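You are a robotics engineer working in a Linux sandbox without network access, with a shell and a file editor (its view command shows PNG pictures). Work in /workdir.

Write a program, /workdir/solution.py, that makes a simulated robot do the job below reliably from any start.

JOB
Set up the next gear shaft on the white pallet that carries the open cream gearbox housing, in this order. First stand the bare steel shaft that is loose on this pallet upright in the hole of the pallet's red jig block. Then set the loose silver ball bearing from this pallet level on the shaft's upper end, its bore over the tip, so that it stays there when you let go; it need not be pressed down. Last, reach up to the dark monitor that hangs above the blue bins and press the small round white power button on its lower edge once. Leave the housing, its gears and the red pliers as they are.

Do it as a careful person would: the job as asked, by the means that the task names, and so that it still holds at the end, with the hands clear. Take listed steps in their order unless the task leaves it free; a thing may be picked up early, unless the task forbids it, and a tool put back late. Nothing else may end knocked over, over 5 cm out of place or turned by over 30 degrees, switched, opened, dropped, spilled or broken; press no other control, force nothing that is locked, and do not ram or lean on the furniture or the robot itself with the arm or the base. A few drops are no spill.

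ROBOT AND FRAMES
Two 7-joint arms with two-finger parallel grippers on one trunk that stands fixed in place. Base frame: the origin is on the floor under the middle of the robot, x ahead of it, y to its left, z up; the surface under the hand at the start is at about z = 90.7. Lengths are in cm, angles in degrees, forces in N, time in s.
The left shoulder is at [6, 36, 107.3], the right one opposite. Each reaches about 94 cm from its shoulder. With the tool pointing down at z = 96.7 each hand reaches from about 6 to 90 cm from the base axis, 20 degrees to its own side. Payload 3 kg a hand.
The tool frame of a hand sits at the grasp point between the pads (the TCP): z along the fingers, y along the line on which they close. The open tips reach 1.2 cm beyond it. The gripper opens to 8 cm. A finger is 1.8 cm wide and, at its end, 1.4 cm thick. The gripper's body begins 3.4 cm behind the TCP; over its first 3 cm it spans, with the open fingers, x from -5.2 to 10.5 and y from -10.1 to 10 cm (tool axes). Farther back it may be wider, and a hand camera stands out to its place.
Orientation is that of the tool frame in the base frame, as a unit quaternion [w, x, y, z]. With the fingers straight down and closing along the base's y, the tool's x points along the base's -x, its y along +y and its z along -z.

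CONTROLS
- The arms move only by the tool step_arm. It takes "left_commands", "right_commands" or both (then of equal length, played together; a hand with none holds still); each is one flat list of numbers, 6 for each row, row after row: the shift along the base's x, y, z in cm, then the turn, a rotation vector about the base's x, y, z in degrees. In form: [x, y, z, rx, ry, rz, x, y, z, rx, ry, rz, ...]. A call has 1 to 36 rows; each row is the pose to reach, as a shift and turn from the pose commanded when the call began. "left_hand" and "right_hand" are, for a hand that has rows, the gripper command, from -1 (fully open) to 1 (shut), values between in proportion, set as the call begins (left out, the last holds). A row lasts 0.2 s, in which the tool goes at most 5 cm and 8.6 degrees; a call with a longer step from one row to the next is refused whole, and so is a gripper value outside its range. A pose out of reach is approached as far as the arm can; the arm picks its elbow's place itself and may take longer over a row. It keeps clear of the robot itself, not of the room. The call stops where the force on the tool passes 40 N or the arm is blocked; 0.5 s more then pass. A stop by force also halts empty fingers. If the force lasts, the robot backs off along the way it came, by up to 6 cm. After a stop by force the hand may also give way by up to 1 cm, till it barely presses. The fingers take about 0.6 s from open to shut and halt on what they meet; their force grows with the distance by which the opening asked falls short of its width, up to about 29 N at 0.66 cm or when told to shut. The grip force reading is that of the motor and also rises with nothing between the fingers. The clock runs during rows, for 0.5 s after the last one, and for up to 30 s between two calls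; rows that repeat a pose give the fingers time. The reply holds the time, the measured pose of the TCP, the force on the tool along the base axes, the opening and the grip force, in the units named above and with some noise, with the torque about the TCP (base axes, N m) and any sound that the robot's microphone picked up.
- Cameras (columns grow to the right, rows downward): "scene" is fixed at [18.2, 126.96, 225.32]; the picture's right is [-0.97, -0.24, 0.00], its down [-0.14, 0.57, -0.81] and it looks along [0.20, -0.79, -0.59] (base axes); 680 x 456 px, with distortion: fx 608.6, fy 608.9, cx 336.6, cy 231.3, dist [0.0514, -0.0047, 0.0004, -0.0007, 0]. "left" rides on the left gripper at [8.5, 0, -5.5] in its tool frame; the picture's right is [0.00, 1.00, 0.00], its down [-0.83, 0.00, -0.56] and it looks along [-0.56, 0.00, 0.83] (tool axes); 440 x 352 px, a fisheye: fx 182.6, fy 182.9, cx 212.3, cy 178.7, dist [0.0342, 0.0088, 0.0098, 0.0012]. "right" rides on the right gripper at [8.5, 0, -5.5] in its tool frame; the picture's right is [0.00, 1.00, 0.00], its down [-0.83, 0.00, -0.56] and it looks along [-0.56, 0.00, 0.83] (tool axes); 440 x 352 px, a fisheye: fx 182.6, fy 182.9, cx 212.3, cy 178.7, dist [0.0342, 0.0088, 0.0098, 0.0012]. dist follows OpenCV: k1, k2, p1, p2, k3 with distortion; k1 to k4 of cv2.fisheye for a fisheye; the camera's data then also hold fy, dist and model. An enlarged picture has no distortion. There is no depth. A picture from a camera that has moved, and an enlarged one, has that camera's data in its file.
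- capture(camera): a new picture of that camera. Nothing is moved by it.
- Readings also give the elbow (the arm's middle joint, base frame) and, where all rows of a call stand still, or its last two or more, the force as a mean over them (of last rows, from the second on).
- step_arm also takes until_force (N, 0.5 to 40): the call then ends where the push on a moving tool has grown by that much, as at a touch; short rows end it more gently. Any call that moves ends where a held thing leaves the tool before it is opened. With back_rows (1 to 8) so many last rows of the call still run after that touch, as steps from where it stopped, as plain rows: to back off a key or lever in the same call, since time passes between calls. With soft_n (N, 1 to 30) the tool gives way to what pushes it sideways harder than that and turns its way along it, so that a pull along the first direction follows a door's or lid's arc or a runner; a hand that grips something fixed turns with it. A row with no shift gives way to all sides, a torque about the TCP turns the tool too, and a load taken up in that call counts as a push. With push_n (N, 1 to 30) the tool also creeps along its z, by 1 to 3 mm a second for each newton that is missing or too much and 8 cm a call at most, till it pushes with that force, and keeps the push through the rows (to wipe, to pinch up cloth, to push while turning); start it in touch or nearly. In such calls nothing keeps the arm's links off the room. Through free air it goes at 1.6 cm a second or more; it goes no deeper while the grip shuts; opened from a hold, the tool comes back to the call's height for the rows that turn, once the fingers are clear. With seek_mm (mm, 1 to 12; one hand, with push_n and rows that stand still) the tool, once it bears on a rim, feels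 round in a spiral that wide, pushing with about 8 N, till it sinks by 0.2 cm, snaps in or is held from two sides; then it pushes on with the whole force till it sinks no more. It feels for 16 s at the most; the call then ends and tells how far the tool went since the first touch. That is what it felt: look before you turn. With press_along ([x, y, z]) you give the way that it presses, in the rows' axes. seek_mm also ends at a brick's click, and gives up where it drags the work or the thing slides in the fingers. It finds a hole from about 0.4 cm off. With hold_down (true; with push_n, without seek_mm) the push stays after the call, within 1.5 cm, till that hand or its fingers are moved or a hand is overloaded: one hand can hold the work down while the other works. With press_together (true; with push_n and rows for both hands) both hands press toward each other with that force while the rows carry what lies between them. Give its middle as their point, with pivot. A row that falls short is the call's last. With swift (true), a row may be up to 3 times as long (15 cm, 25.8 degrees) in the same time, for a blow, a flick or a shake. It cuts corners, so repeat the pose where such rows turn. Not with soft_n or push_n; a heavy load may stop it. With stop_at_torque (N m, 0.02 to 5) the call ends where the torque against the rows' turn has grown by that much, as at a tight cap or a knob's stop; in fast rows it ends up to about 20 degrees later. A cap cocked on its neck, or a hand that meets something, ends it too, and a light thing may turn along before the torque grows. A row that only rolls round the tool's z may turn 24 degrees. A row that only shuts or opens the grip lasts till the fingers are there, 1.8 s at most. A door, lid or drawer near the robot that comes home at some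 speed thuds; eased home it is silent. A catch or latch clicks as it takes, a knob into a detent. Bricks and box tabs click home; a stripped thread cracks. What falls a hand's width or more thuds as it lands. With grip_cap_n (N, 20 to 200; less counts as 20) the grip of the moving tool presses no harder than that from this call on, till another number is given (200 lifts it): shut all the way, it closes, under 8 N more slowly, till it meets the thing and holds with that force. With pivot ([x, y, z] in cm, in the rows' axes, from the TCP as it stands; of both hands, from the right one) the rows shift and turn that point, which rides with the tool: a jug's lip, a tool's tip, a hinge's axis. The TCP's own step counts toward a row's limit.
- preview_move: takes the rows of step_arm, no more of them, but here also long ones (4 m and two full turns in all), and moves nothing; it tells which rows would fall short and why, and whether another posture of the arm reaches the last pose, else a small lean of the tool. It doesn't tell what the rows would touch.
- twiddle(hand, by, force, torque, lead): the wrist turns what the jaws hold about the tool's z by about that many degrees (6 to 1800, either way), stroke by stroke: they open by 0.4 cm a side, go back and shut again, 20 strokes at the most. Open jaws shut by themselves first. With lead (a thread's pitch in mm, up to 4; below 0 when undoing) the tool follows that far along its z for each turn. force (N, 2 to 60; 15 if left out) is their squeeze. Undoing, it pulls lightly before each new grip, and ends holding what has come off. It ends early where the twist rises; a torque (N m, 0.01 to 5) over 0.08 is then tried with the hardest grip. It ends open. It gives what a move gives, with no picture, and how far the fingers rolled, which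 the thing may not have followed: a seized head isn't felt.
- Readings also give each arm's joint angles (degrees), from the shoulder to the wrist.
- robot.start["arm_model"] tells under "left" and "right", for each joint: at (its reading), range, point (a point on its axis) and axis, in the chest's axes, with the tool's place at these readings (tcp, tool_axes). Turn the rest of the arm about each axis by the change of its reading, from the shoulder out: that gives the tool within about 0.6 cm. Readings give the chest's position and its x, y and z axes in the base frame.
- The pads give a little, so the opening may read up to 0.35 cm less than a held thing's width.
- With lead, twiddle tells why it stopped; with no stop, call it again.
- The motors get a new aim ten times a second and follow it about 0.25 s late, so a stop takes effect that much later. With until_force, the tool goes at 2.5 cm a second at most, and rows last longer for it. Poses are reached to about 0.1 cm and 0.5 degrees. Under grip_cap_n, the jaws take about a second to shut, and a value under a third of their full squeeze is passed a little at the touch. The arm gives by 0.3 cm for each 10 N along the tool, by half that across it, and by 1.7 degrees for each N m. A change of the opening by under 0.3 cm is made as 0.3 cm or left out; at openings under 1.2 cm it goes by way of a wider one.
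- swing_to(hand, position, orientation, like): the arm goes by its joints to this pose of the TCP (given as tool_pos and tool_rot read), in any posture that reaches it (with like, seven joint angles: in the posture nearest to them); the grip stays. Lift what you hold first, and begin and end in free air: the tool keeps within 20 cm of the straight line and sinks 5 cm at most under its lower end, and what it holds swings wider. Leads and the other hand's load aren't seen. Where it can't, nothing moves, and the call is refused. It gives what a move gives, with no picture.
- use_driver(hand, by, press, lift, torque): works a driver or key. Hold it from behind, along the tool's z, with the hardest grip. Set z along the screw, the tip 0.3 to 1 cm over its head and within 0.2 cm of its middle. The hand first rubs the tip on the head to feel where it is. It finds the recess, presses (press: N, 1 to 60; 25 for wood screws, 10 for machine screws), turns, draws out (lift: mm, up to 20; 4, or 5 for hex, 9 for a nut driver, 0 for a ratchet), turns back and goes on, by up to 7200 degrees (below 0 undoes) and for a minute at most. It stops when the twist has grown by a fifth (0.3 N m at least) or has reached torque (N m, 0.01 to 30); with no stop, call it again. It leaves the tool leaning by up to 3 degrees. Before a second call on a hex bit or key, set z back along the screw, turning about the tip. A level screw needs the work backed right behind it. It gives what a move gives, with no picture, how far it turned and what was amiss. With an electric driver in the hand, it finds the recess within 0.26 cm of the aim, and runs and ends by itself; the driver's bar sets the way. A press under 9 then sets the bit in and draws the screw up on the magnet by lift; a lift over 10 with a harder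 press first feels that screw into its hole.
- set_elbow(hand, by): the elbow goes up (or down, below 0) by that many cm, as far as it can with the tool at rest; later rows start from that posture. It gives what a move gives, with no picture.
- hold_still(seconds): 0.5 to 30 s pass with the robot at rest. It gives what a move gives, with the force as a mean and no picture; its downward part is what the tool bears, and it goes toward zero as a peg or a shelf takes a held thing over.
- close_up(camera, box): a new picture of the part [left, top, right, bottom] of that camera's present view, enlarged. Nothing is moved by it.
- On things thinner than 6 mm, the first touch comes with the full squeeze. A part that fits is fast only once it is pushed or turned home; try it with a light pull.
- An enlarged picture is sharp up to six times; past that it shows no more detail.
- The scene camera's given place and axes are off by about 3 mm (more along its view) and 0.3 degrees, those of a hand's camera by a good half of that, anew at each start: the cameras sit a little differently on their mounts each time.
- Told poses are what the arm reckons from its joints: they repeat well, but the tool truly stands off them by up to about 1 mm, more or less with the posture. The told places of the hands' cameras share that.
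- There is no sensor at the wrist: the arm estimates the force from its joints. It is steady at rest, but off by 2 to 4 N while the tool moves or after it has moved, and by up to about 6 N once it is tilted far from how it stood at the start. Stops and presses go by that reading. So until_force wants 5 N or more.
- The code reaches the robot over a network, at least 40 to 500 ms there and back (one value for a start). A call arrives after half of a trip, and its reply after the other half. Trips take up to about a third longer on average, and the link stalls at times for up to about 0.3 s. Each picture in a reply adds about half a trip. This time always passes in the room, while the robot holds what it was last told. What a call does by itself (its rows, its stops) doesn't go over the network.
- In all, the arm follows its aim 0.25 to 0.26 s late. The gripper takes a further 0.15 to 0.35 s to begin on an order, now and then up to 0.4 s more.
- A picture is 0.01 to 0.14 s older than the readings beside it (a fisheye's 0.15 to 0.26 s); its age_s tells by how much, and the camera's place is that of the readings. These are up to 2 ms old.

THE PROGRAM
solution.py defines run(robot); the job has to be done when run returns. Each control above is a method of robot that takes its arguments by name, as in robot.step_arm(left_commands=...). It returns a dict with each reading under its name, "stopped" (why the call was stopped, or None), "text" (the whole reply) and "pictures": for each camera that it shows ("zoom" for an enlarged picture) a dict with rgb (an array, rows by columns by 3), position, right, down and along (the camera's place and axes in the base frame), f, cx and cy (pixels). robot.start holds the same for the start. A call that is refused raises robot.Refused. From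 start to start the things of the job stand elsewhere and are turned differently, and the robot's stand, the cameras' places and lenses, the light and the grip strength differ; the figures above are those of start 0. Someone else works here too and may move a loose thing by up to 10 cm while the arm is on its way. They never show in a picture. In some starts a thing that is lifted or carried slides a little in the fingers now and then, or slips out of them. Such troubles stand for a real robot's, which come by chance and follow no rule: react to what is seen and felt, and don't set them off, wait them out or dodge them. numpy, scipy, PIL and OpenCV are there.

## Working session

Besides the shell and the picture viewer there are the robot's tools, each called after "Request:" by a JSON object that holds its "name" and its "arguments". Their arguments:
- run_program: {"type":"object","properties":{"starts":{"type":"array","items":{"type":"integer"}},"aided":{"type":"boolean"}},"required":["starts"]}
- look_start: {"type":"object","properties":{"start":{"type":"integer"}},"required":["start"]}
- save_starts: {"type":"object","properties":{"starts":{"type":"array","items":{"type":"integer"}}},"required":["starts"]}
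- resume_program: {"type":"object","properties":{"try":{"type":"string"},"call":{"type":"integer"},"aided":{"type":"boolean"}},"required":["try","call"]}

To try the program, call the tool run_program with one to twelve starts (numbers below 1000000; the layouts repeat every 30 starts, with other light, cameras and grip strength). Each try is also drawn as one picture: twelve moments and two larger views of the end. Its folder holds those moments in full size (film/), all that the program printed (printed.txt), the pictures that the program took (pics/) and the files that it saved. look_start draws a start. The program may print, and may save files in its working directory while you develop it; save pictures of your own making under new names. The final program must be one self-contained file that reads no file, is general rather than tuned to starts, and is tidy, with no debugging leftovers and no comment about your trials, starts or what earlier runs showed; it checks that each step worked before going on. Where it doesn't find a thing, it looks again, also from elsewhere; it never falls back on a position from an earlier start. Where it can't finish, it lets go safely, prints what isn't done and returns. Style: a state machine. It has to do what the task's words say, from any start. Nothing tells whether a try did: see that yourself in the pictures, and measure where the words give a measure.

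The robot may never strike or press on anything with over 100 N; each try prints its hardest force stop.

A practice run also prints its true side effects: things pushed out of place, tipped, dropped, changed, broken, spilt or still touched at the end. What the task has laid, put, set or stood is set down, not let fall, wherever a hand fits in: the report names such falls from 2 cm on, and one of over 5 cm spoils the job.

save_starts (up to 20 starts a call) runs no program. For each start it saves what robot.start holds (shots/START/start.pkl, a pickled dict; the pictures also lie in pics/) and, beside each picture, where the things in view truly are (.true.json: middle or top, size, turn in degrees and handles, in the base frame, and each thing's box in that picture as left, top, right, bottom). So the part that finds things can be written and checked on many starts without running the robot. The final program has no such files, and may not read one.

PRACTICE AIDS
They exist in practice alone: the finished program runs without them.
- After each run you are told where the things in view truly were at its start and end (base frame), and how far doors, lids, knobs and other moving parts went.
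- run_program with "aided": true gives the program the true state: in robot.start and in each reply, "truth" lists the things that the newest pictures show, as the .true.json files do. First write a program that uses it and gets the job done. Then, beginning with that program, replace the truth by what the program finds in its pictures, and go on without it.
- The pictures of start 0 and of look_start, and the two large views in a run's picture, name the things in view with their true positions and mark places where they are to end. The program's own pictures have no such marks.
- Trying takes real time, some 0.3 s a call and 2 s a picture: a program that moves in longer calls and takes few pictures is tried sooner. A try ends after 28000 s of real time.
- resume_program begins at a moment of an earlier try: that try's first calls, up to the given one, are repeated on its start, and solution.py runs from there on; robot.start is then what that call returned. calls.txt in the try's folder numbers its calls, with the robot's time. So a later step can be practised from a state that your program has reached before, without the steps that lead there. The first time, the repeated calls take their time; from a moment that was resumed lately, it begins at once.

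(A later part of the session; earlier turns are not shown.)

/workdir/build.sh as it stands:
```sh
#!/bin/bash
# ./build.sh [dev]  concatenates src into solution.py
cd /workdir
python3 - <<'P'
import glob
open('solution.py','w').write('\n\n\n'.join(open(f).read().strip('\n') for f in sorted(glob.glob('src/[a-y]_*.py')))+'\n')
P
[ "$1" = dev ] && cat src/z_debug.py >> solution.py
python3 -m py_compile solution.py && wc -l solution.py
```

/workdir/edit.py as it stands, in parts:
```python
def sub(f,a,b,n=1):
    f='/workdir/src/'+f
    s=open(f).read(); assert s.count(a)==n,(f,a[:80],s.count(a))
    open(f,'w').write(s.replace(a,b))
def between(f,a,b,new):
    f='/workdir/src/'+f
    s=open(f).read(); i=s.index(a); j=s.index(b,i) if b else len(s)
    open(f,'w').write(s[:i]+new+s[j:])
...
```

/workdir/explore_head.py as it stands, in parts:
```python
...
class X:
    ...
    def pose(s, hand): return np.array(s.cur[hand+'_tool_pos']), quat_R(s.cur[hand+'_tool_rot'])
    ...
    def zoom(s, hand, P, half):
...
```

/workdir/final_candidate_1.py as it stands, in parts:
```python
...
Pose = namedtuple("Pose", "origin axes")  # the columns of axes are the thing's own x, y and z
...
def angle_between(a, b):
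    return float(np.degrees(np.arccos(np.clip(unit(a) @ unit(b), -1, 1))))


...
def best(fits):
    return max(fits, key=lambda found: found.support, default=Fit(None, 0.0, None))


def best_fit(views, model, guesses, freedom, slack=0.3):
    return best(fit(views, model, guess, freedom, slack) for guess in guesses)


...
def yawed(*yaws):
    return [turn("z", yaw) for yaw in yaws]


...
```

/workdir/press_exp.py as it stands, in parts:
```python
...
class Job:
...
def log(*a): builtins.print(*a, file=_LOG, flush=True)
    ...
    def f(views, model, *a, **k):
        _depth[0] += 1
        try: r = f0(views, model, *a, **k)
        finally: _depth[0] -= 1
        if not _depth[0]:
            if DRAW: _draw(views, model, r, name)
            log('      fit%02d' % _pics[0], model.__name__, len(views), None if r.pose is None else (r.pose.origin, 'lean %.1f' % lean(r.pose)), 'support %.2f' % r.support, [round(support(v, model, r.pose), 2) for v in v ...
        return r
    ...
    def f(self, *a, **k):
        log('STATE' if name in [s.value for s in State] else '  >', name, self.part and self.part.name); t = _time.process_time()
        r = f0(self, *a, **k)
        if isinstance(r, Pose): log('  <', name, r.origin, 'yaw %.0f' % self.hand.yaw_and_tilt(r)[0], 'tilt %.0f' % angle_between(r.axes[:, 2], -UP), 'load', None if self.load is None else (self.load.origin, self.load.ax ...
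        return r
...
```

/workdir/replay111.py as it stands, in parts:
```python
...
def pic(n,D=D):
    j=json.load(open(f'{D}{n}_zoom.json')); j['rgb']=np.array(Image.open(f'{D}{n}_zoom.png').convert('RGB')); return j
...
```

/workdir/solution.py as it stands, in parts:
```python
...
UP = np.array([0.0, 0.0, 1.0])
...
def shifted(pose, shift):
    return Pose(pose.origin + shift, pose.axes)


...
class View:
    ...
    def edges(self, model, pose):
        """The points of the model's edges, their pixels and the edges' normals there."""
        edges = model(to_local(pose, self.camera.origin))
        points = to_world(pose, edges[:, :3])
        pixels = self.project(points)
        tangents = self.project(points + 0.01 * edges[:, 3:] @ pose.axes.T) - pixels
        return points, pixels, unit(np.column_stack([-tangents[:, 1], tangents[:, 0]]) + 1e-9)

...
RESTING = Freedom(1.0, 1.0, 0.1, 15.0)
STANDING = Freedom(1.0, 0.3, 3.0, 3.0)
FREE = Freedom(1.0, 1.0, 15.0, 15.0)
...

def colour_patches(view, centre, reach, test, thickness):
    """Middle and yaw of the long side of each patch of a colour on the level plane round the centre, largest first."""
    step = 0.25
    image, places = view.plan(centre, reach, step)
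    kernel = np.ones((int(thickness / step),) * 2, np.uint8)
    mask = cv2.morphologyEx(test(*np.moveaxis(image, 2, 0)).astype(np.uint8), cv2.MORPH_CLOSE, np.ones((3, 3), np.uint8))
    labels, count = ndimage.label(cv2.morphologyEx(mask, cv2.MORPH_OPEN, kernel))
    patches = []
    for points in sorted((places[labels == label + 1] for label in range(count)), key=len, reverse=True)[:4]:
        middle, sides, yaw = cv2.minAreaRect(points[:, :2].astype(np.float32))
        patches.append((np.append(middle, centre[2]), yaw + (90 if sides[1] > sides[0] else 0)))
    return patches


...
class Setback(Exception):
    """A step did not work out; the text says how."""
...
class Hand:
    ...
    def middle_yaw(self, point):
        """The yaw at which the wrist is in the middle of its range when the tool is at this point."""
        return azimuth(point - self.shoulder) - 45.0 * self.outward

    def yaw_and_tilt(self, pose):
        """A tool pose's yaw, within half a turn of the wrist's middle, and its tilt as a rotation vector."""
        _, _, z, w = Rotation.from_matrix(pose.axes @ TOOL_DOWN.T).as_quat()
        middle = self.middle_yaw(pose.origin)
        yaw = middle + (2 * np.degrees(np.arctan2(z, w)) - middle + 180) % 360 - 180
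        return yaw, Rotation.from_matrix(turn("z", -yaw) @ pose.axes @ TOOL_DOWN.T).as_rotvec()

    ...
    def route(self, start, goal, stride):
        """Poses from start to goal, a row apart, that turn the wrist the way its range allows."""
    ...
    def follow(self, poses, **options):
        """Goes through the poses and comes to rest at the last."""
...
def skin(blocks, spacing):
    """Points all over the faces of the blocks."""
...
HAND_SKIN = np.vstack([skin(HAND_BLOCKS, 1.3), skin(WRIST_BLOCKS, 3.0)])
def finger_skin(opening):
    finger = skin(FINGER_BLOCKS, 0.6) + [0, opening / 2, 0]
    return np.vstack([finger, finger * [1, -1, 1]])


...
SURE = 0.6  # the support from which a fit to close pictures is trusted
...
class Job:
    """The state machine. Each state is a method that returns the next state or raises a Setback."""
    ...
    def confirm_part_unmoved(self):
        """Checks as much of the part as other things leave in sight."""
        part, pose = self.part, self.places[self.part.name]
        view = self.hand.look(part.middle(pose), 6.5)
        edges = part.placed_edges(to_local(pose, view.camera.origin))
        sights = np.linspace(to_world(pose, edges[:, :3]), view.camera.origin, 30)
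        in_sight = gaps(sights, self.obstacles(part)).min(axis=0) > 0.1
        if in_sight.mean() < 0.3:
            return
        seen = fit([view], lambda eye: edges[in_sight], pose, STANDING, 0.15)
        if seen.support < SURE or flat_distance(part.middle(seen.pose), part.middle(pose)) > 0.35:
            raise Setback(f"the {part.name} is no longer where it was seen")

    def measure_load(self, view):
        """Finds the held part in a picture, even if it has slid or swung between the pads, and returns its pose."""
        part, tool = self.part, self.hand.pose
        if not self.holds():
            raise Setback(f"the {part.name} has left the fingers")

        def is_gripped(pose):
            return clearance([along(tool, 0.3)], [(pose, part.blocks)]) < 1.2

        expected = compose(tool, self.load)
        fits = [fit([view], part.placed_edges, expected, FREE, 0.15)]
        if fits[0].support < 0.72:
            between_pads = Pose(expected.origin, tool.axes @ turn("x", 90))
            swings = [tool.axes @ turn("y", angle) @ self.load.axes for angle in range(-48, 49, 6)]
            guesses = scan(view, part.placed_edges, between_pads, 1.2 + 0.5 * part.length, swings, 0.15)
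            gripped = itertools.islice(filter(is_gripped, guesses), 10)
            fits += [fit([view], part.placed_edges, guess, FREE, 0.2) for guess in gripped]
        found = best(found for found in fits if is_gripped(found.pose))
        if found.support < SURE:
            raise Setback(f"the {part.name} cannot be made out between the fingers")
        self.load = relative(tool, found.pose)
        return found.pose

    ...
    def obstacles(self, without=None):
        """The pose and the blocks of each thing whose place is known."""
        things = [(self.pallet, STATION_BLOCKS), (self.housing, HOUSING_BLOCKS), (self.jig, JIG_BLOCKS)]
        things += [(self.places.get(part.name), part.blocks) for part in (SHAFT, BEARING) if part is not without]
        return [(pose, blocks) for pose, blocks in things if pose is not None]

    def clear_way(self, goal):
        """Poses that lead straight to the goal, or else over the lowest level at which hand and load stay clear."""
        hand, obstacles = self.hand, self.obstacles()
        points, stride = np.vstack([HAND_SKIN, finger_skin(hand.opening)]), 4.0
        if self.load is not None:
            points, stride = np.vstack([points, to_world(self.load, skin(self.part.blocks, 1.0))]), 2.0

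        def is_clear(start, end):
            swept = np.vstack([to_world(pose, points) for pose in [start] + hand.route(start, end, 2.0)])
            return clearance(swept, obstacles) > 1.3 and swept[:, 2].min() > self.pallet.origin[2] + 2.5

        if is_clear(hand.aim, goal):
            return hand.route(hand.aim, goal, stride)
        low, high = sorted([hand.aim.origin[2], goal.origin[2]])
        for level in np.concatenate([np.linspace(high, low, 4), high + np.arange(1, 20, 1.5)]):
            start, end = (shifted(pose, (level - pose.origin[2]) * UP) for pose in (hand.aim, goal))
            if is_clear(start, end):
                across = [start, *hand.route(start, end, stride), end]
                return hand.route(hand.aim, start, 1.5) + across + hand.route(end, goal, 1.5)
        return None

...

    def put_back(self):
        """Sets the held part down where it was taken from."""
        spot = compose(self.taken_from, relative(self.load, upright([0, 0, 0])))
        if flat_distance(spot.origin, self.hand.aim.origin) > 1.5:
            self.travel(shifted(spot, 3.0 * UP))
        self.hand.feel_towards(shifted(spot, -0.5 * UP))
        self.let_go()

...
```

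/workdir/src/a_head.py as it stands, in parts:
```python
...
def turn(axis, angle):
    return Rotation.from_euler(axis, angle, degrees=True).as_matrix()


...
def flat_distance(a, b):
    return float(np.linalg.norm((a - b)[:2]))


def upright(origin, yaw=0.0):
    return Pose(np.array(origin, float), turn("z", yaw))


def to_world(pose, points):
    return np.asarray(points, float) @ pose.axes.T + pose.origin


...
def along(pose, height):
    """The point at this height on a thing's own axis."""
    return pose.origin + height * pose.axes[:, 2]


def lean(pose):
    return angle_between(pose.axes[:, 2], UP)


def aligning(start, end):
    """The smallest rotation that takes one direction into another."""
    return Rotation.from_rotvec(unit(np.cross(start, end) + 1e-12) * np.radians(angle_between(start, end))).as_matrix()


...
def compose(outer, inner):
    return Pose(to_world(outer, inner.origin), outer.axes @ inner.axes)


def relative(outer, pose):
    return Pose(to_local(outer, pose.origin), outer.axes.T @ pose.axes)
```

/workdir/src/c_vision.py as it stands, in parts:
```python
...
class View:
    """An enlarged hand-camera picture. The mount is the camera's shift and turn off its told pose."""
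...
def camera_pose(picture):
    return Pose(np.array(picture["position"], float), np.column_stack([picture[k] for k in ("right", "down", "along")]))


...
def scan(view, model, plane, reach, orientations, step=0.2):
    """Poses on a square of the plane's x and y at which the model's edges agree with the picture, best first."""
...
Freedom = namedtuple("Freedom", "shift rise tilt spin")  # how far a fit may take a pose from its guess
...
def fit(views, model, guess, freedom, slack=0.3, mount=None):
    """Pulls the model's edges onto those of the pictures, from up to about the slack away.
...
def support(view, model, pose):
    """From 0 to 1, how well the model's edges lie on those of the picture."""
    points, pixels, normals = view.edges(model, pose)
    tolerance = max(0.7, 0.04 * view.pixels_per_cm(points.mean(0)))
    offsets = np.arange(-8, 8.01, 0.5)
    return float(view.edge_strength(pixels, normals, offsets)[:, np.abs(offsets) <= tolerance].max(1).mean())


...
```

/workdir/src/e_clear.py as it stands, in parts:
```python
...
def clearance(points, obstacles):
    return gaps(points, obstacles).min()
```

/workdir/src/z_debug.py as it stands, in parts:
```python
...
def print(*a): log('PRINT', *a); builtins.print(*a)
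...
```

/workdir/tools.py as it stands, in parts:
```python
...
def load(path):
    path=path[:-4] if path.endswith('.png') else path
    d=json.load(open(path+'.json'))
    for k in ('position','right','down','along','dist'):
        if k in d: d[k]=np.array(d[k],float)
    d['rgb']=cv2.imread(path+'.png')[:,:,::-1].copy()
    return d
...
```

View /tmp/m.png

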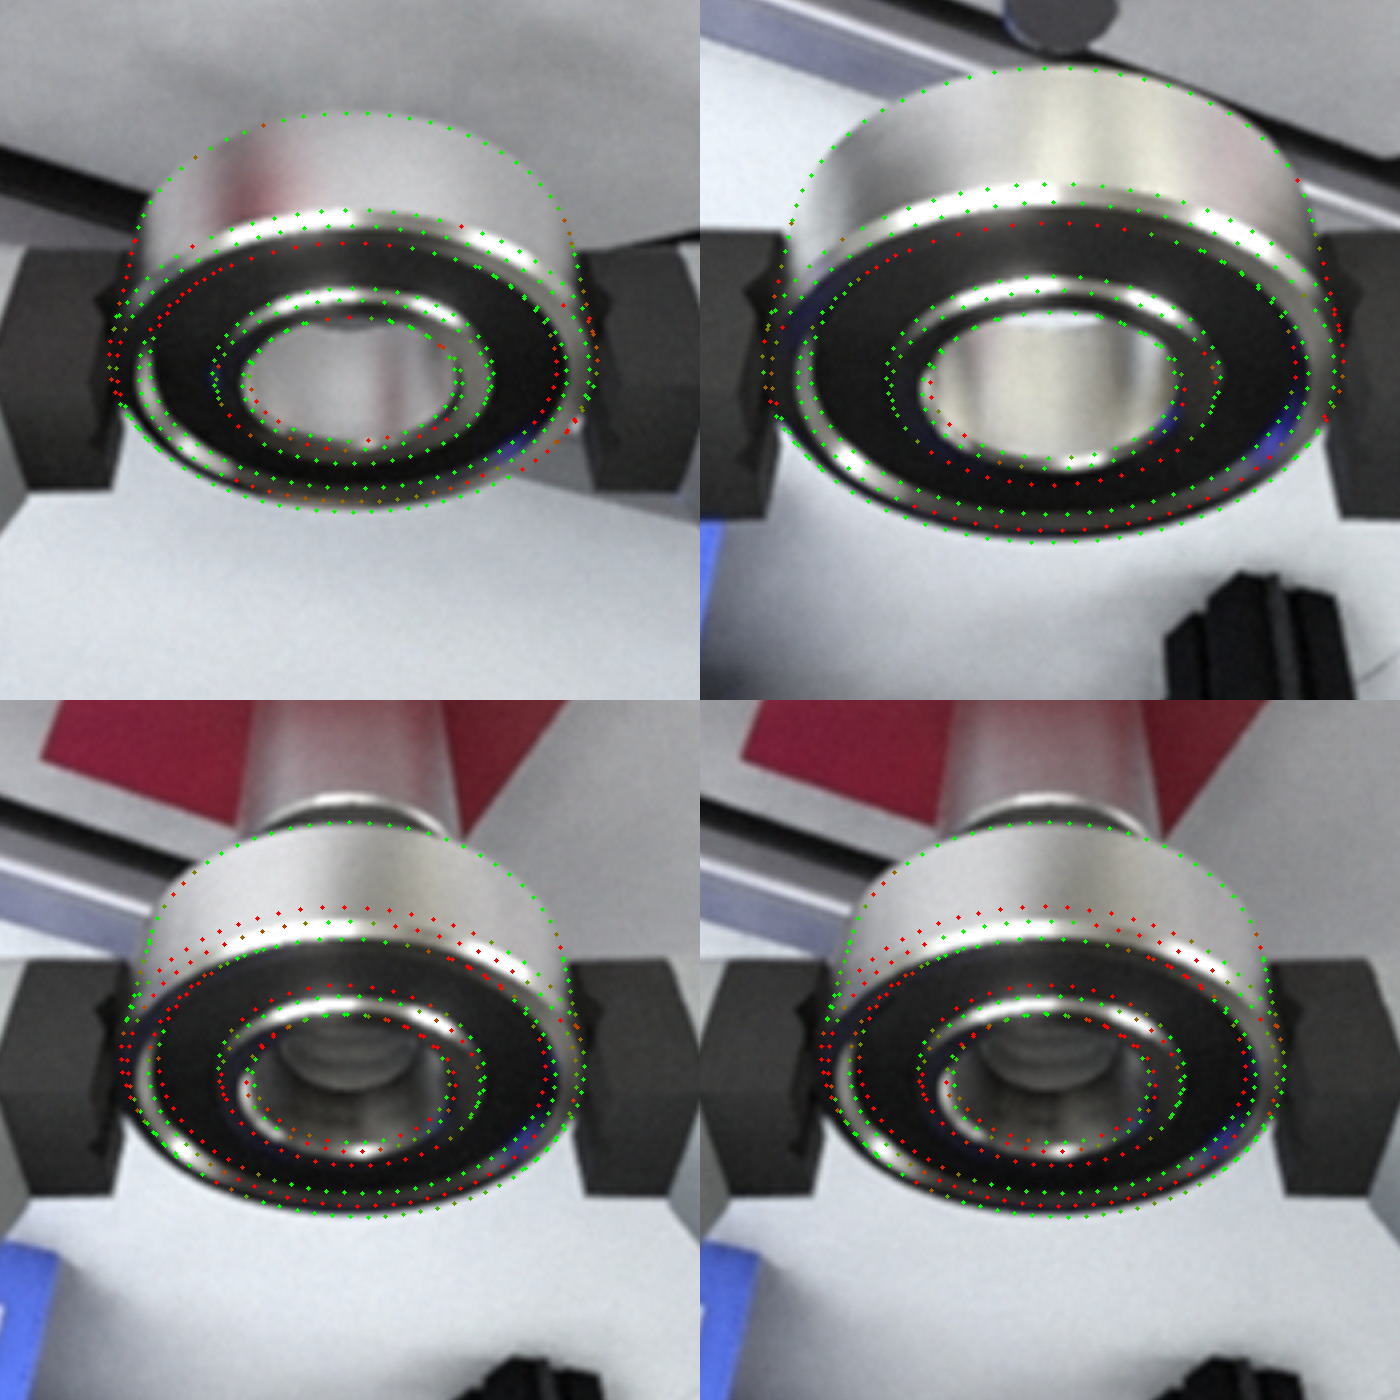

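```bash
cd /workdir
cat > replay111b.py <<'P'
exec(open('replay111.py').read().split("ims=[]")[0])
v0=S.View(pic('082'),m); r0=S.fit([v0],S.bearing_edges,S.upright([62.2,4.0,107.3]),S.FREE,.15)
rel=S.relative(v0.told,r0.pose)
for n in ('085','088','102'):
    v=S.View(pic(n),m); e=S.compose(v.told,rel)
    print(n,'expected',e.origin,'%.2f'%S.support(v,S.bearing_edges,e))
    for fr in ('FREE','STANDING','RESTING'):
        for sl in (.2,.15,.1,.07,.0):
            r=S.fit([v],S.bearing_edges,e,getattr(S,fr),sl)
            print('   ',fr,sl,r.pose.origin,'%.1f %.2f'%(S.lean(r.pose),r.support))
P
python3 replay111b.py | head -36
for d in runs/02[125]_* runs/035_*; do echo -n "$d: "; grep -A1 "> measure_load" $d/log.txt | grep -o "support [0-9.]*" | cut -d' ' -f2 | tr '\n' ' '; echo; done
```

```text
[62.26  4.   95.74] 0.9633082449436188 [-0.02  0.01 -0.08] [-0.07 -0.05  0.01]
085 expected [ 62.24   4.06 102.8 ] 0.71
    FREE 0.2 [ 62.43   4.23 102.59] 3.8 0.52
    FREE 0.15 [ 62.43   4.23 102.59] 3.8 0.52
    FREE 0.1 [ 62.27   4.07 102.78] 0.6 0.72
    FREE 0.07 [ 62.27   4.07 102.78] 0.5 0.72
    FREE 0.0 [ 62.26   4.07 102.78] 0.5 0.72
    STANDING 0.2 [ 62.27   4.07 102.77] 0.9 0.71
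    STANDING 0.15 [ 62.27   4.07 102.78] 0.6 0.72
    STANDING 0.1 [ 62.26   4.07 102.78] 0.4 0.72
    STANDING 0.07 [ 62.26   4.07 102.78] 0.4 0.72
    STANDING 0.0 [ 62.26   4.07 102.78] 0.4 0.72
    RESTING 0.2 [ 62.23   4.05 102.8 ] 0.2 0.71
    RESTING 0.15 [ 62.23   4.05 102.8 ] 0.2 0.71
    RESTING 0.1 [ 62.23   4.05 102.8 ] 0.2 0.71
    RESTING 0.07 [ 62.23   4.05 102.8 ] 0.2 0.71
    RESTING 0.0 [ 62.23   4.05 102.8 ] 0.2 0.71
088 expected [ 62.24   4.06 102.8 ] 0.71
    FREE 0.2 [ 62.43   4.23 102.59] 3.8 0.52
    FREE 0.15 [ 62.43   4.23 102.59] 3.8 0.52
    FREE 0.1 [ 62.26   4.07 102.78] 0.4 0.72
    FREE 0.07 [ 62.26   4.07 102.78] 0.4 0.72
    FREE 0.0 [ 62.26   4.07 102.78] 0.4 0.72
    STANDING 0.2 [ 62.35   4.13 102.69] 2.5 0.63
    STANDING 0.15 [ 62.26   4.07 102.78] 0.5 0.72
    STANDING 0.1 [ 62.26   4.07 102.78] 0.4 0.72
    STANDING 0.07 [ 62.26   4.07 102.78] 0.4 0.72
    STANDING 0.0 [ 62.26   4.07 102.78] 0.4 0.72
    RESTING 0.2 [ 62.23   4.05 102.8 ] 0.2 0.71
    RESTING 0.15 [ 62.23   4.05 102.8 ] 0.2 0.71
    RESTING 0.1 [ 62.23   4.05 102.8 ] 0.2 0.71
    RESTING 0.07 [ 62.23   4.05 102.8 ] 0.2 0.71
    RESTING 0.0 [ 62.23   4.05 102.8 ] 0.2 0.71
102 expected [ 62.24   4.06 102.8 ] 0.70
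    FREE 0.2 [ 62.44   4.23 102.59] 3.8 0.52
    FREE 0.15 [ 62.44   4.23 102.59] 3.8 0.53
runs/021_start30: 0.86 0.81 0.88 0.87 
runs/021_start31: 0.84 0.77 0.83 0.83 
runs/021_start32: 0.78 0.76 0.83 0.85 0.82 
runs/021_start33: 0.84 0.83 0.84 0.85 
runs/021_start34: 0.84 0.76 0.85 0.82 
runs/021_start37: 0.58 0.83 0.82 0.82 
runs/021_start39: 0.84 0.75 0.87 0.88 
runs/021_start45: 0.35 0.86 0.83 
runs/021_start46: 0.85 0.79 0.82 0.82 
runs/021_start47: 0.84 0.79 0.87 0.87 
runs/021_start48: 0.83 0.81 0.82 0.80 
runs/021_start51: 0.86 0.81 0.83 0.83 
runs/022_start15: 0.81 0.82 0.82 0.75 0.85 0.79 
runs/022_start16: 0.82 0.85 0.78 0.74 0.59 0.80 0.79 0.74 
runs/022_start17: 0.86 0.85 0.83 0.79 0.88 0.76 
runs/022_start18: 0.84 0.83 0.75 0.86 0.85 0.83 
runs/022_start37: 0.81 0.81 0.81 0.80 0.83 0.81 
runs/022_start39: 0.80 0.82 0.76 0.25 0.84 0.26 0.84 0.27 0.26 
runs/022_start45: 0.80 0.79 0.74 0.77 0.85 0.76 
runs/022_start48: 0.83 0.82 0.79 0.79 0.82 0.81 
runs/025_start58: 0.80 0.80 0.79 0.77 0.77 0.86 0.77 
runs/025_start59: 0.76 0.78 0.72 0.78 0.78 0.88 0.84 
runs/025_start60: 0.86 0.87 0.81 0.82 0.81 0.78 
runs/025_start61: 0.78 0.83 0.76 0.81 0.80 0.78 
runs/025_start62: 0.77 0.83 0.77 0.81 0.84 0.81 
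runs/025_start63: 0.84 0.83 0.81 0.75 0.85 0.81 
runs/025_start64: 0.76 0.83 0.73 0.74 0.78 0.67 
runs/025_start65: 0.77 0.78 0.71 0.83 0.84 0.82 
runs/035_start12: 0.78 0.82 0.73 0.81 0.83 0.81 
runs/035_start7: 0.83 0.81 0.76 0.84 0.85 0.82 
```

```bash
cd /workdir && nproc && cat > heldset.py <<'P'
"""collect pictures with a held part + reference pose (best of many fits)"""
import json, glob, pickle, os, numpy as np, cv2
os.environ['OMP_NUM_THREADS']='1'; cv2.setNumThreads(1)
from PIL import Image
from multiprocessing import Pool
import final_candidate_1 as S
CAM=S.Pose(np.array([8.5,0,-5.5]),np.array([[0,1,0],[-.829,0,-.559],[-.559,0,.829]]).T)
def pic(f):
    j=json.load(open(f[:-4]+'.json')); j['rgb']=np.array(Image.open(f).convert('RGB')); return j
def work(f):
    j=pic(f)
    if j['f']>420: return None
    v=S.View(j,np.zeros(6))
    u,_,vt=np.linalg.svd(v.told.axes@CAM.axes.T); axes=u@vt
    tool=S.Pose(v.told.origin-axes@CAM.origin,axes)
    if S.angle_between(axes[:,2],-S.UP)>45 or tool.origin[2]>115: return None
    out=None
    for part,h in ((S.BEARING,1.2),(S.SHAFT,7.9)):
        g=S.upright(tool.origin-h*S.UP)
        r=S.best(S.fit([v],part.placed_edges,g,S.STANDING,s) for s in (.3,.12))
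        if r.support<.5: continue
        rng=np.random.default_rng(0)
        r=S.best([r]+[S.fit([v],part.placed_edges,S.upright(r.pose.origin+rng.normal(0,.1,3)),S.STANDING,.08) for _ in range(8)])
        r=S.best([r,S.fit([v],part.placed_edges,r.pose,S.FREE,0.)])
        if r.support>.6 and np.linalg.norm(r.pose.origin-g.origin)<1: out=(f,part.name,tuple(tool),tuple(r.pose),r.support)
    return out
if __name__=='__main__':
    fs=sorted(f for d in ('021','022','025','035','036') for f in glob.glob(f'runs/{d}_*/pics/*zoom.png'))
    with Pool() as p: R=[r for r in p.map(work,fs,8) if r]
    pickle.dump(R,open('heldset.pkl','wb'))
    for n in ('bearing','shaft'):
        s=np.array([r[4] for r in R if r[1]==n]); print(n,len(s),np.percentile(s,[0,2,10,50,90]).round(2))
P
time python3 heldset.py
```

```text
2
bearing 164 [0.6  0.69 0.73 0.82 0.87]
shaft 159 [0.71 0.73 0.76 0.82 0.89]
real	0m49.740s
user	1m34.144s
sys	0m0.426s
```

```bash
cd /workdir && cat > heldeval.py <<'P'
import sys, itertools
from heldset import *
from scipy.spatial.transform import Rotation
R=pickle.load(open('heldset.pkl','rb'))
def scanfits(v,part,tool,e,slacks,n=10):
    load=S.relative(tool,e)
    grip=lambda p: S.clearance([S.along(tool,.3)],[(p,part.blocks)])<1.2
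    bp=S.Pose(e.origin,tool.axes@S.turn('x',90))
    sw=[tool.axes@S.turn('y',a)@load.axes for a in range(-48,49,6)]
    gs=itertools.islice(filter(grip,S.scan(v,part.placed_edges,bp,1.2+.5*part.length,sw,.15)),n)
    return [S.fit([v],part.placed_edges,g,S.FREE,s) for g in gs for s in slacks]
def A(v,part,tool,e):
    f=[S.fit([v],part.placed_edges,e,S.FREE,.15)]
    if f[0].support<.72: f+=scanfits(v,part,tool,e,(.2,))
    return S.best(f)
def B(v,part,tool,e):
    f=[S.fit([v],part.placed_edges,e,S.FREE,s) for s in (.15,.05)]
    if S.best(f).support<.72: f+=scanfits(v,part,tool,e,(.2,.07))
    return S.best(f)
HELD=S.Freedom(1,1,3,3)
def C(v,part,tool,e):
    f=[S.fit([v],part.placed_edges,e,fr,s) for fr in (S.RESTING,S.FREE) for s in (.2,.07)]
    f+=[S.fit([v],part.placed_edges,S.best(f).pose,S.FREE,.07)]
    if S.best(f).support<.72: f+=scanfits(v,part,tool,e,(.2,.07))
    return S.best(f)
def D(v,part,tool,e):
    f=[S.fit([v],part.placed_edges,e,S.FREE,s) for s in (.2,.07)]+scanfits(v,part,tool,e,(.2,.07),5)
    return S.best(f)
def one(a):
    k,(f,name,tool,ref,sup)=a
    part=S.BEARING if name=='bearing' else S.SHAFT; tool=S.Pose(*tool); ref=S.Pose(*ref)
    v=S.View(pic(f),np.zeros(6)); rng=np.random.default_rng(k); out=[]
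    for sig,tilt in ((.03,.5),(.12,1.5),(.3,5)):
        e=S.Pose(ref.origin+rng.normal(0,sig,3),Rotation.from_rotvec(np.radians(rng.normal(0,tilt,3))).as_matrix()@ref.axes)
        row=[]
        for st in STR:
            r=globals()[st](v,part,tool,e)
            row.append((r.support,S.flat_distance(r.pose.origin,ref.origin),S.angle_between(r.pose.axes[:,2],ref.axes[:,2]),sup))
        out.append(row)
    return out
if __name__=='__main__':
    STR=sys.argv[2:]; sel=[(k,r) for k,r in enumerate(R) if r[1]==sys.argv[1]]
    with Pool() as p: O=np.array(p.map(one,sel,4))
    np.save('/tmp/O.npy',O)
    for i,lab in enumerate(('small','mid','large')):
        for j,st in enumerate(STR):
            o=O[:,i,j]; print(lab,st,'rejected',(o[:,0]<.6).sum(),'worse than ref',(o[:,0]<o[:,3]-.04).sum(),'off>.12',((o[:,0]>=.6)&(o[:,1]>.12)).sum(),'lean>2',((o[:,0]>=.6)&(o[:,2]>2)).sum(),'max off %.2f'%o[:,1].max(),'of',len(o))
P
time python3 heldeval.py bearing A B C D
```

```text
small A rejected 9 worse than ref 9 off>.12 0 lean>2 1 max off 0.26 of 164
small B rejected 1 worse than ref 1 off>.12 0 lean>2 0 max off 0.25 of 164
small C rejected 0 worse than ref 0 off>.12 0 lean>2 0 max off 0.09 of 164
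small D rejected 1 worse than ref 1 off>.12 2 lean>2 2 max off 1.77 of 164
mid A rejected 5 worse than ref 6 off>.12 0 lean>2 1 max off 0.26 of 164
mid B rejected 2 worse than ref 1 off>.12 0 lean>2 0 max off 0.25 of 164
mid C rejected 0 worse than ref 0 off>.12 0 lean>2 0 max off 0.11 of 164
mid D rejected 2 worse than ref 3 off>.12 2 lean>2 2 max off 2.35 of 164
large A rejected 16 worse than ref 28 off>.12 12 lean>2 13 max off 3.03 of 164
large B rejected 13 worse than ref 24 off>.12 13 lean>2 13 max off 3.03 of 164
large C rejected 11 worse than ref 17 off>.12 9 lean>2 9 max off 3.03 of 164
large D rejected 18 worse than ref 24 off>.12 6 lean>2 6 max off 3.15 of 164
real	7m48.209s
user	12m58.854s
sys	2m26.573s
```

```bash
cd /workdir && python3 - <<'P'
s=open('heldeval.py').read()
s=s.replace("def one(a):",'''def twostage(v,part,g,slacks):
    r=S.best(S.fit([v],part.placed_edges,g,S.RESTING,s) for s in slacks)
    return S.fit([v],part.placed_edges,r.pose,S.FREE,.07)
def guesses(v,part,tool,e,n,step=.15):
    load=S.relative(tool,e)
    grip=lambda p: S.clearance([S.along(tool,.3)],[(p,part.blocks)])<1.2
    bp=S.Pose(S.to_world(tool,load.origin*[1,0,1]),tool.axes@S.turn('x',90))
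    ax=S.aligning(load.axes[:,2],load.axes[:,2]*[1,0,1])@load.axes
    sw=[tool.axes@S.turn('y',a)@ax for a in range(-48,49,6)]
    return list(itertools.islice(filter(grip,S.scan(v,part.placed_edges,bp,1.2+.5*part.length,sw,step)),n))
def gripped(fs,part,tool): return S.best(f for f in fs if S.clearance([S.along(tool,.3)],[(f.pose,part.blocks)])<1.2)
def E(v,part,tool,e):
    f=[S.fit([v],part.placed_edges,e,S.FREE,s) for s in (.2,.07)]+[twostage(v,part,e,(.2,))]
    if S.best(f).support<.72:
        for g in guesses(v,part,tool,e,10): f+=[S.fit([v],part.placed_edges,g,S.FREE,.2),twostage(v,part,g,(.2,))]
    return gripped(f,part,tool)
def F(v,part,tool,e):
    f=[S.fit([v],part.placed_edges,e,S.FREE,s) for s in (.2,.07)]
    if S.best(f).support<.72:
        f+=[S.fit([v],part.placed_edges,g,S.FREE,s) for g in guesses(v,part,tool,e,10) for s in (.2,.07)]
    return gripped(f,part,tool)
def one(a):''')
s=s.replace("r=globals()[st](v,part,tool,e)\n","r=globals()[st](v,part,tool,e)\n            if r.pose is None: r=r._replace(pose=ref)\n")
s=s.replace("for sig,tilt in ((.03,.5),(.12,1.5),(.3,5)):","for sig,tilt in ((.03,.5),(.12,1.5),(.3,5)):")
s+='''
    for (k,r),o in zip(sel,O):
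        if (o[:,:,0]<o[:,:,3]-.04).any() or (o[:,:,1]>.12).any(): print(r[0][5:],'%.2f'%r[4],' | '.join(' '.join('%.2f/%.2f/%.0f'%tuple(x[:3]) for x in lev) for lev in o))
'''
open('heldeval.py','w').write(s)
P
export OMP_NUM_THREADS=1 OPENBLAS_NUM_THREADS=1; time python3 heldeval.py bearing E F
```

```text
small E rejected 0 worse than ref 0 off>.12 0 lean>2 0 max off 0.03 of 164
small F rejected 1 worse than ref 0 off>.12 0 lean>2 0 max off 0.01 of 164
mid E rejected 0 worse than ref 0 off>.12 0 lean>2 0 max off 0.03 of 164
mid F rejected 1 worse than ref 0 off>.12 0 lean>2 0 max off 0.03 of 164
large E rejected 1 worse than ref 0 off>.12 0 lean>2 0 max off 0.04 of 164
large F rejected 1 worse than ref 1 off>.12 0 lean>2 0 max off 0.29 of 164
021_start48/pics/104_zoom.png 0.60 0.61/0.01/0 0.60/0.00/0 | 0.60/0.00/0 0.60/0.00/0 | 0.60/0.00/0 0.52/0.29/4
real	2m0.651s
user	3m55.744s
sys	0m2.451s
```

```bash
cd /workdir && export OMP_NUM_THREADS=1 OPENBLAS_NUM_THREADS=1; python3 - <<'P'
import glob,re,collections,numpy as np
d=collections.defaultdict(list)
for f in sorted(glob.glob('runs/02[125]_*/log.txt')+glob.glob('runs/035_*/log.txt')):
    st=None
    for l in open(f):
        if l.startswith('STATE'): st=' '.join(l.split()[1:3])
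        m=re.match(r'\s+fit\d+ (\S+) (\d) .*support ([\d.]+)',l)
        if m: d[(st,m[1],m[2])].append(float(m[3]))
for k,v in sorted(d.items()):
    v=np.sort(v); print(k,len(v),'low:',v[:7],'median',np.median(v))
P
python3 - <<'P'
import json,glob,numpy as np
from PIL import Image
import final_candidate_1 as S
for st in (103,105,110):
    fs=sorted(glob.glob(f'/workdir/runs/036_start{st}/pics/*zoom.png'))
    print(st,end=': ')
    for f in fs[13:27]:
        j=json.load(open(f[:-4]+'.json')); j['rgb']=np.array(Image.open(f).convert('RGB')); v=S.View(j,np.zeros(6))
        a=v.told.axes[:,2]; c=v.camera.origin
        ray=v.camera.axes@np.append((220-v.centre)/v.focal,1); p=c+ray*(92.7-c[2])/ray[2]
        g=S.scan(v,S.bearing_edges,S.upright([p[0],p[1],92.0]),12,S.yawed(0),.2)
        r=S.best_fit([v],S.bearing_edges,g[:3],S.ON_PALLET,.2)
        if r.support>.6: print(f[-12:-9],r.pose.origin[:2].round(1),'%.2f'%r.support,end='; ')
    print()
P
```

```text
('check_part bearing', 'bearing_edges', '2') 50 low: [0.21 0.22 0.23 0.23 0.31 0.79 0.83] median 0.86
('check_part shaft', 'seated_shaft_edges', '2') 50 low: [0.12 0.12 0.67 0.67 0.69 0.69 0.72] median 0.82
('find_button None', 'button_edges', '1') 120 low: [0.84 0.85 0.86 0.86 0.86 0.86 0.87] median 0.94
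('find_part bearing', 'bearing_edges', '1') 56 low: [0.46 0.48 0.48 0.5  0.5  0.52 0.53] median 0.6
('find_part bearing', 'bearing_edges', '2') 87 low: [0.76 0.76 0.76 0.76 0.77 0.77 0.77] median 0.82
('find_part bearing', 'filled_jig_edges', '1') 31 low: [0.73 0.73 0.78 0.83 0.87 0.9  0.9 ] median 0.98
('find_part bearing', 'filled_jig_edges', '4') 11 low: [0.89 0.89 0.91 0.92 0.92 0.92 0.93] median 0.92
('find_part shaft', 'jig_edges', '1') 18 low: [0.85 0.85 0.88 0.92 0.94 0.95 0.96] median 0.96
('find_part shaft', 'shaft_edges', '1') 32 low: [0.55 0.56 0.62 0.65 0.65 0.66 0.66] median 0.73
('find_part shaft', 'shaft_edges', '2') 50 low: [0.68 0.68 0.73 0.73 0.75 0.77 0.78] median 0.82
('pick_part bearing', '<lambda>', '1') 57 low: [0.04 0.07 0.1  0.11 0.12 0.12 0.78] median 0.85
('pick_part bearing', 'bearing_edges', '1') 48 low: [0.22 0.37 0.39 0.39 0.41 0.42 0.43] median 0.845
('pick_part bearing', 'bearing_edges', '2') 4 low: [0.8  0.8  0.86 0.87] median 0.8300000000000001
('pick_part bearing', 'filled_jig_edges', '4') 1 low: [0.94] median 0.94
('pick_part shaft', '<lambda>', '1') 36 low: [0.76 0.8  0.81 0.81 0.81 0.82 0.82] median 0.87
('pick_part shaft', 'seated_shaft_edges', '1') 28 low: [0.83 0.83 0.84 0.85 0.86 0.86 0.87] median 0.88
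('place_part bearing', 'bearing_edges', '1') 101 low: [0.25 0.26 0.26 0.27 0.4  0.45 0.59] median 0.81
('place_part bearing', 'seated_shaft_edges', '1') 31 low: [0.63 0.7  0.7  0.71 0.71 0.72 0.72] median 0.77
('place_part shaft', 'jig_edges', '1') 32 low: [0.26 0.7  0.8  0.82 0.84 0.85 0.86] median 0.91
('place_part shaft', 'seated_shaft_edges', '1') 103 low: [0.29 0.35 0.35 0.36 0.38 0.4  0.4 ] median 0.79
('survey shaft', 'housing_edges', '1') 30 low: [0.69 0.77 0.8  0.8  0.8  0.8  0.8 ] median 0.83
('survey shaft', 'jig_edges', '1') 30 low: [0.77 0.78 0.78 0.79 0.8  0.81 0.82] median 0.895
('survey shaft', 'jig_edges', '4') 30 low: [0.87 0.9  0.9  0.9  0.91 0.92 0.92] median 0.925
('survey shaft', 'pallet_edges', '1') 30 low: [0.78 0.83 0.85 0.89 0.9  0.91 0.92] median 0.95
103: 044 [67.5  7. ] 0.69; 051 [67.5  6.8] 0.82; 054 [67.7  6.9] 0.80; 064 [59.8  4.3] 0.80; 066 [60.   4.3] 0.79; 070 [60.1  4.4] 0.89; 073 [60.1  4.4] 0.86; 
105: 051 [60.8  9.6] 0.81; 054 [60.4  9.6] 0.75; 064 [55.6  6. ] 0.81; 066 [55.2  6.1] 0.80; 070 [55.6  6.1] 0.82; 073 [55.6  6.1] 0.82; 
110: 044 [57.7 12.6] 0.72; 051 [57.7 12.5] 0.83; 054 [57.5 12.7] 0.86; 064 [49.6 11.7] 0.83; 066 [49.7 12. ] 0.85; 070 [49.5 11.7] 0.87; 073 [49.5 11.8] 0.70; 
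```

```bash
cd /workdir && python3 - <<'P'
import glob,re,numpy as np
T=[];F=[]
for f in sorted(glob.glob('runs/02[1245]_*/log.txt')+glob.glob('runs/035_*/log.txt')):
    st=None; last=None
    for l in open(f):
        if l.startswith('STATE'): st=' '.join(l.split()[1:3])
        m=re.match(r'\s+fit\d+ bearing_edges (\d) \(array\(\[(.*?)\]\).*support ([\d.]+)',l)
        if m and st=='find_part bearing':
            p=np.array(eval('['+m[2]+']')); s=float(m[3])
            if m[1]=='1':
                if last: F.append((last[1],f[5:-8]))
                last=(p,s)
            elif last:
                (T if s>.6 else F).append((last[1],f[5:-8])); last=None
print('true',sorted(T)[:12],len(T)); print('false',sorted(F)[::-1][:12],len(F))
P
cat edit.py
```

```text
true [(0.46, '021_start45'), (0.48, '021_start45'), (0.48, '025_start59'), (0.5, '021_start45'), (0.5, '021_start45'), (0.52, '021_start45'), (0.53, '021_start45'), (0.53, '024_start27'), (0.54, '021_start48'), (0.54, '024_start25'), (0.54, '024_start25'), (0.55, '021_start46')] 74
false [] 0
def sub(f,a,b,n=1):
    f='/workdir/src/'+f
    s=open(f).read(); assert s.count(a)==n,(f,a[:80],s.count(a))
    open(f,'w').write(s.replace(a,b))
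def between(f,a,b,new):
    f='/workdir/src/'+f
    s=open(f).read(); i=s.index(a); j=s.index(b,i) if b else len(s)
    open(f,'w').write(s[:i]+new+s[j:])
A,B,C,D,E,J='a_head.py','b_models.py','c_vision.py','d_hand.py','e_clear.py','f_job.py'
```

```bash
cd /workdir && export OMP_NUM_THREADS=1 OPENBLAS_NUM_THREADS=1; cat > wideeval.py <<'P'
from heldset import *
import itertools
def work(f):
    j=json.load(open(f[:-4]+'.json'))
    if not (115<j['position'][2]<126 and 250<j['f']<420 and j['along'][2]<-.7): return None
    v=S.View(pic(f),np.zeros(6)); c=v.camera.origin
    ray=v.camera.axes@np.append((220-v.centre)/v.focal,1); p=c+ray*(92.0-c[2])/ray[2]
    if not 29<np.linalg.norm(p-c)<36: return None
    g=S.scan(v,S.bearing_edges,S.upright(p),17,S.yawed(0),.2)[:10]
    r=[S.fit([v],S.bearing_edges,x,S.ON_PALLET,.2) for x in g]
    b=S.best(r); o=S.best(x for x in r if S.flat_distance(x.pose.origin,b.pose.origin)>2)
    return f[5:-9].replace('/pics',''),round(b.support,2),round(o.support,2),S.flat_distance(b.pose.origin,g[0].origin)<1
if __name__=='__main__':
    fs=sorted(f for d in ('021','022','025','036') for f in glob.glob(f'runs/{d}_*/pics/*zoom.png'))
    with Pool() as p: R=[r for r in p.map(work,fs,8) if r]
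    print(len(R)); print(sorted(R,key=lambda r:r[1])[:14]); print(sorted(R,key=lambda r:-r[2])[:8]); print(np.percentile([r[2] for r in R],[10,50,90]),sum(r[3] for r in R))
P
time python3 wideeval.py
```

```text
4
[('021_start45/036', 0.61, 0.35, True), ('022_start39/067', 0.78, 0.32, True), ('022_start39/131', 0.79, 0.32, True), ('022_start39/153', 0.79, 0.34, True)]
[('021_start45/036', 0.61, 0.35, True), ('022_start39/153', 0.79, 0.34, True), ('022_start39/067', 0.78, 0.32, True), ('022_start39/131', 0.79, 0.32, True)]
[0.32  0.33  0.347] 4
real	0m1.668s
user	0m2.673s
sys	0m0.185s
```

```bash
cd /workdir && export OMP_NUM_THREADS=1 OPENBLAS_NUM_THREADS=1; cat runs/036_start103/pics/044_zoom.json; echo; cat runs/036_start103/pics/017_zoom.json; echo; sed -i "s/250<j\['f'\]<420/150<j['f']<420/; s/29<np.linalg.norm(p-c)<36/27<np.linalg.norm(p-c)<38/" wideeval.py; time python3 wideeval.py
```

```text
{"position": [61.2, -14.7, 116.25], "right": [-0.8961, 0.4439, 0.0003], "down": [0.3676, 0.7416, 0.5612], "along": [0.2488, 0.503, -0.8278], "f": 582.1, "cx": 221.0, "cy": 266.8, "age_s": 0.243}
{"position": [56.27, -11.93, 121.38], "right": [-0.9667, 0.2557, -0.0021], "down": [0.2104, 0.8003, 0.5615], "along": [0.1453, 0.5424, -0.8275], "f": 224.3, "cx": 220.7, "cy": 366.3, "age_s": 0.214}
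129
[('021_start47/081', 0.34, 0.26, False), ('025_start62/093', 0.34, 0.34, True), ('021_start37/129', 0.37, 0.33, True), ('021_start47/109', 0.38, 0.24, True), ('036_start103/090', 0.38, 0.31, False), ('025_start59/109', 0.4, 0.36, True), ('036_start110/087', 0.4, 0.31, True), ('025_start59/084', 0.46, 0.46, True), ('036_start108/078', 0.46, 0.22, True), ('036_start100/184', 0.47, 0.29, True), ('021_start45/065', 0.48, 0.41, True), ('021_start45/145', 0.48, 0.42, True), ('021_start45/079', 0.49, 0.4, True), ('021_start45/093', 0.49, 0.41, True)]
[('036_start104/049', 0.64, 0.48, True), ('025_start59/084', 0.46, 0.46, True), ('036_start110/017', 0.64, 0.46, True), ('022_start17/074', 0.63, 0.45, True), ('025_start58/051', 0.6, 0.45, True), ('036_start107/017', 0.58, 0.45, True), ('021_start31/047', 0.65, 0.44, True), ('021_start47/083', 0.68, 0.44, True)]
[0.35  0.41  0.432] 127
real	0m38.088s
user	1m10.089s
sys	0m5.100s
```

```bash
cd /workdir && export OMP_NUM_THREADS=1 OPENBLAS_NUM_THREADS=1; python3 - <<'P'
exec(open('edit.py').read())
sub(C,'''def colour_patches(''','''def close_fit(view, model, guess):
    """The best of a coarse fit, a fine one and one that tilts last, since rims close together are easily mixed up."""
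    untilted = fit([view], model, guess, RESTING, 0.2).pose
    return best(fit([view], model, start, FREE, slack) for start, slack in ((guess, 0.2), (guess, 0.07), (untilted, 0.07)))


def colour_patches(''')
between(J,'''        expected = compose(tool, self.load)
''','''        self.load = relative(tool, found.pose)''','''        fits = [close_fit(view, part.placed_edges, compose(tool, self.load))]
        if fits[0].support < 0.72:
            between_pads = Pose(to_world(tool, self.load.origin * [1, 0, 1]), tool.axes @ turn("x", 90))
            squared = aligning(self.load.axes[:, 2], self.load.axes[:, 2] * [1, 0, 1]) @ self.load.axes
            swings = [tool.axes @ turn("y", angle) @ squared for angle in range(-48, 49, 6)]
            guesses = scan(view, part.placed_edges, between_pads, 1.2 + 0.5 * part.length, swings, 0.15)
            fits += [close_fit(view, part.placed_edges, guess) for guess in itertools.islice(filter(is_gripped, guesses), 10)]
        found = best(found for found in fits if is_gripped(found.pose))
        if found.support < SURE:
            self.turn_load()
            raise Setback(f"the {part.name} cannot be made out between the fingers")
''')
sub(J,'''        seen = fit([view], lambda eye: edges[in_sight], pose, STANDING, 0.15)
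''','''        seen = best(fit([view], lambda eye: edges[in_sight], pose, STANDING, slack) for slack in (0.15, 0.07))
''')
between(J,'''    def clear_way(self, goal):''','''        if is_clear(hand.aim, goal):''','''    def is_clear(self, start, end):
        """Whether hand and load stay clear on the straight way between two poses."""
        points = np.vstack([HAND_SKIN, finger_skin(self.hand.opening)])
        if self.load is not None:
            points = np.vstack([points, to_world(self.load, skin(self.part.blocks, 1.0))])
        swept = np.vstack([to_world(pose, points) for pose in [start] + self.hand.route(start, end, 2.0)])
        return clearance(swept, self.obstacles()) > 1.3 and swept[:, 2].min() > self.pallet.origin[2] + 2.5

    def clear_way(self, goal):
        """Poses that lead straight to the goal, or else over the lowest level that is clear."""
        hand, stride = self.hand, 4.0 if self.load is None else 2.0
''')
sub(J,"        if is_clear(hand.aim, goal):","        if self.is_clear(hand.aim, goal):")
sub(J,"            if is_clear(start, end):","            if self.is_clear(start, end):")
sub(J,'''    def put_back(self):''','''    def turn_load(self):
        """Lifts the held part as far as it takes to turn it, so that it shows in other light and surroundings."""
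        hand = self.hand
        spin = 25 if hand.yaw_and_tilt(hand.aim)[0] < hand.middle_yaw(hand.aim.origin) else -25
        for rise in np.arange(0, 12, 1.5):
            start = shifted(hand.aim, rise * UP)
            end = Pose(start.origin, turn("z", spin) @ start.axes)
            if self.is_clear(start, end):
                hand.follow(hand.route(hand.aim, start, 1.0) + hand.route(start, end, 2.0))
                return

    def put_back(self):''')
P
./build.sh && awk 'length>125' solution.py; diff final_candidate_1.py solution.py | grep -c '^[<>]'
cp solution.py cand2.py
cat > heldeval2.py <<'P'
import sys
from heldset import *
import cand2 as N
from scipy.spatial.transform import Rotation
from types import SimpleNamespace as NS
R=pickle.load(open('heldset.pkl','rb'))
def one(a):
    k,(f,name,tool,ref,sup)=a
    tool=N.Pose(*tool); ref=N.Pose(*ref); v=N.View(pic(f),np.zeros(6)); rng=np.random.default_rng(k+1000); out=[]
    for sig,tilt in ((.03,.5),(.15,1.5),(.3,5)):
        e=N.Pose(ref.origin+rng.normal(0,sig,3),Rotation.from_rotvec(np.radians(rng.normal(0,tilt,3))).as_matrix()@ref.axes)
        job=NS(part=N.BEARING if name=='bearing' else N.SHAFT,hand=NS(pose=tool),holds=lambda:True,load=N.relative(tool,e),turn_load=lambda:None)
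        try: p=N.Job.measure_load(job,v); out.append((0,N.flat_distance(p.origin,ref.origin),abs(p.origin[2]-ref.origin[2]),N.angle_between(p.axes[:,2],ref.axes[:,2])))
        except N.Setback: out.append((1,0,0,0))
    return out
if __name__=='__main__':
    for name in ('bearing','shaft'):
        sel=[(k,r) for k,r in enumerate(R) if r[1]==name]
        with Pool() as p: O=np.array(p.map(one,sel,4))
        for i in range(3): print(name,i,'rejected',O[:,i,0].sum(),'flat',np.percentile(O[:,i,1],[90,99,100]).round(2),'z',O[:,i,2].max().round(2),'lean',O[:,i,3].max().round(1))
P
time python3 heldeval2.py
```

```text
1238 solution.py
            fits += [close_fit(view, part.placed_edges, guess) for guess in itertools.islice(filter(is_gripped, guesses), 10)]
53
bearing 0 rejected 0.0 flat [0.01 0.01 0.02] z 0.02 lean 0.3
bearing 1 rejected 0.0 flat [0.01 0.02 1.92] z 0.86 lean 36.2
bearing 2 rejected 0.0 flat [0.01 0.01 0.12] z 0.06 lean 1.5
shaft 0 rejected 0.0 flat [0.01 0.01 0.06] z 0.02 lean 0.3
shaft 1 rejected 1.0 flat [0.01 0.02 0.05] z 0.02 lean 0.3
shaft 2 rejected 10.0 flat [0.01 0.06 0.78] z 0.04 lean 4.3
real	4m20.798s
user	8m2.603s
sys	0m28.174s
```

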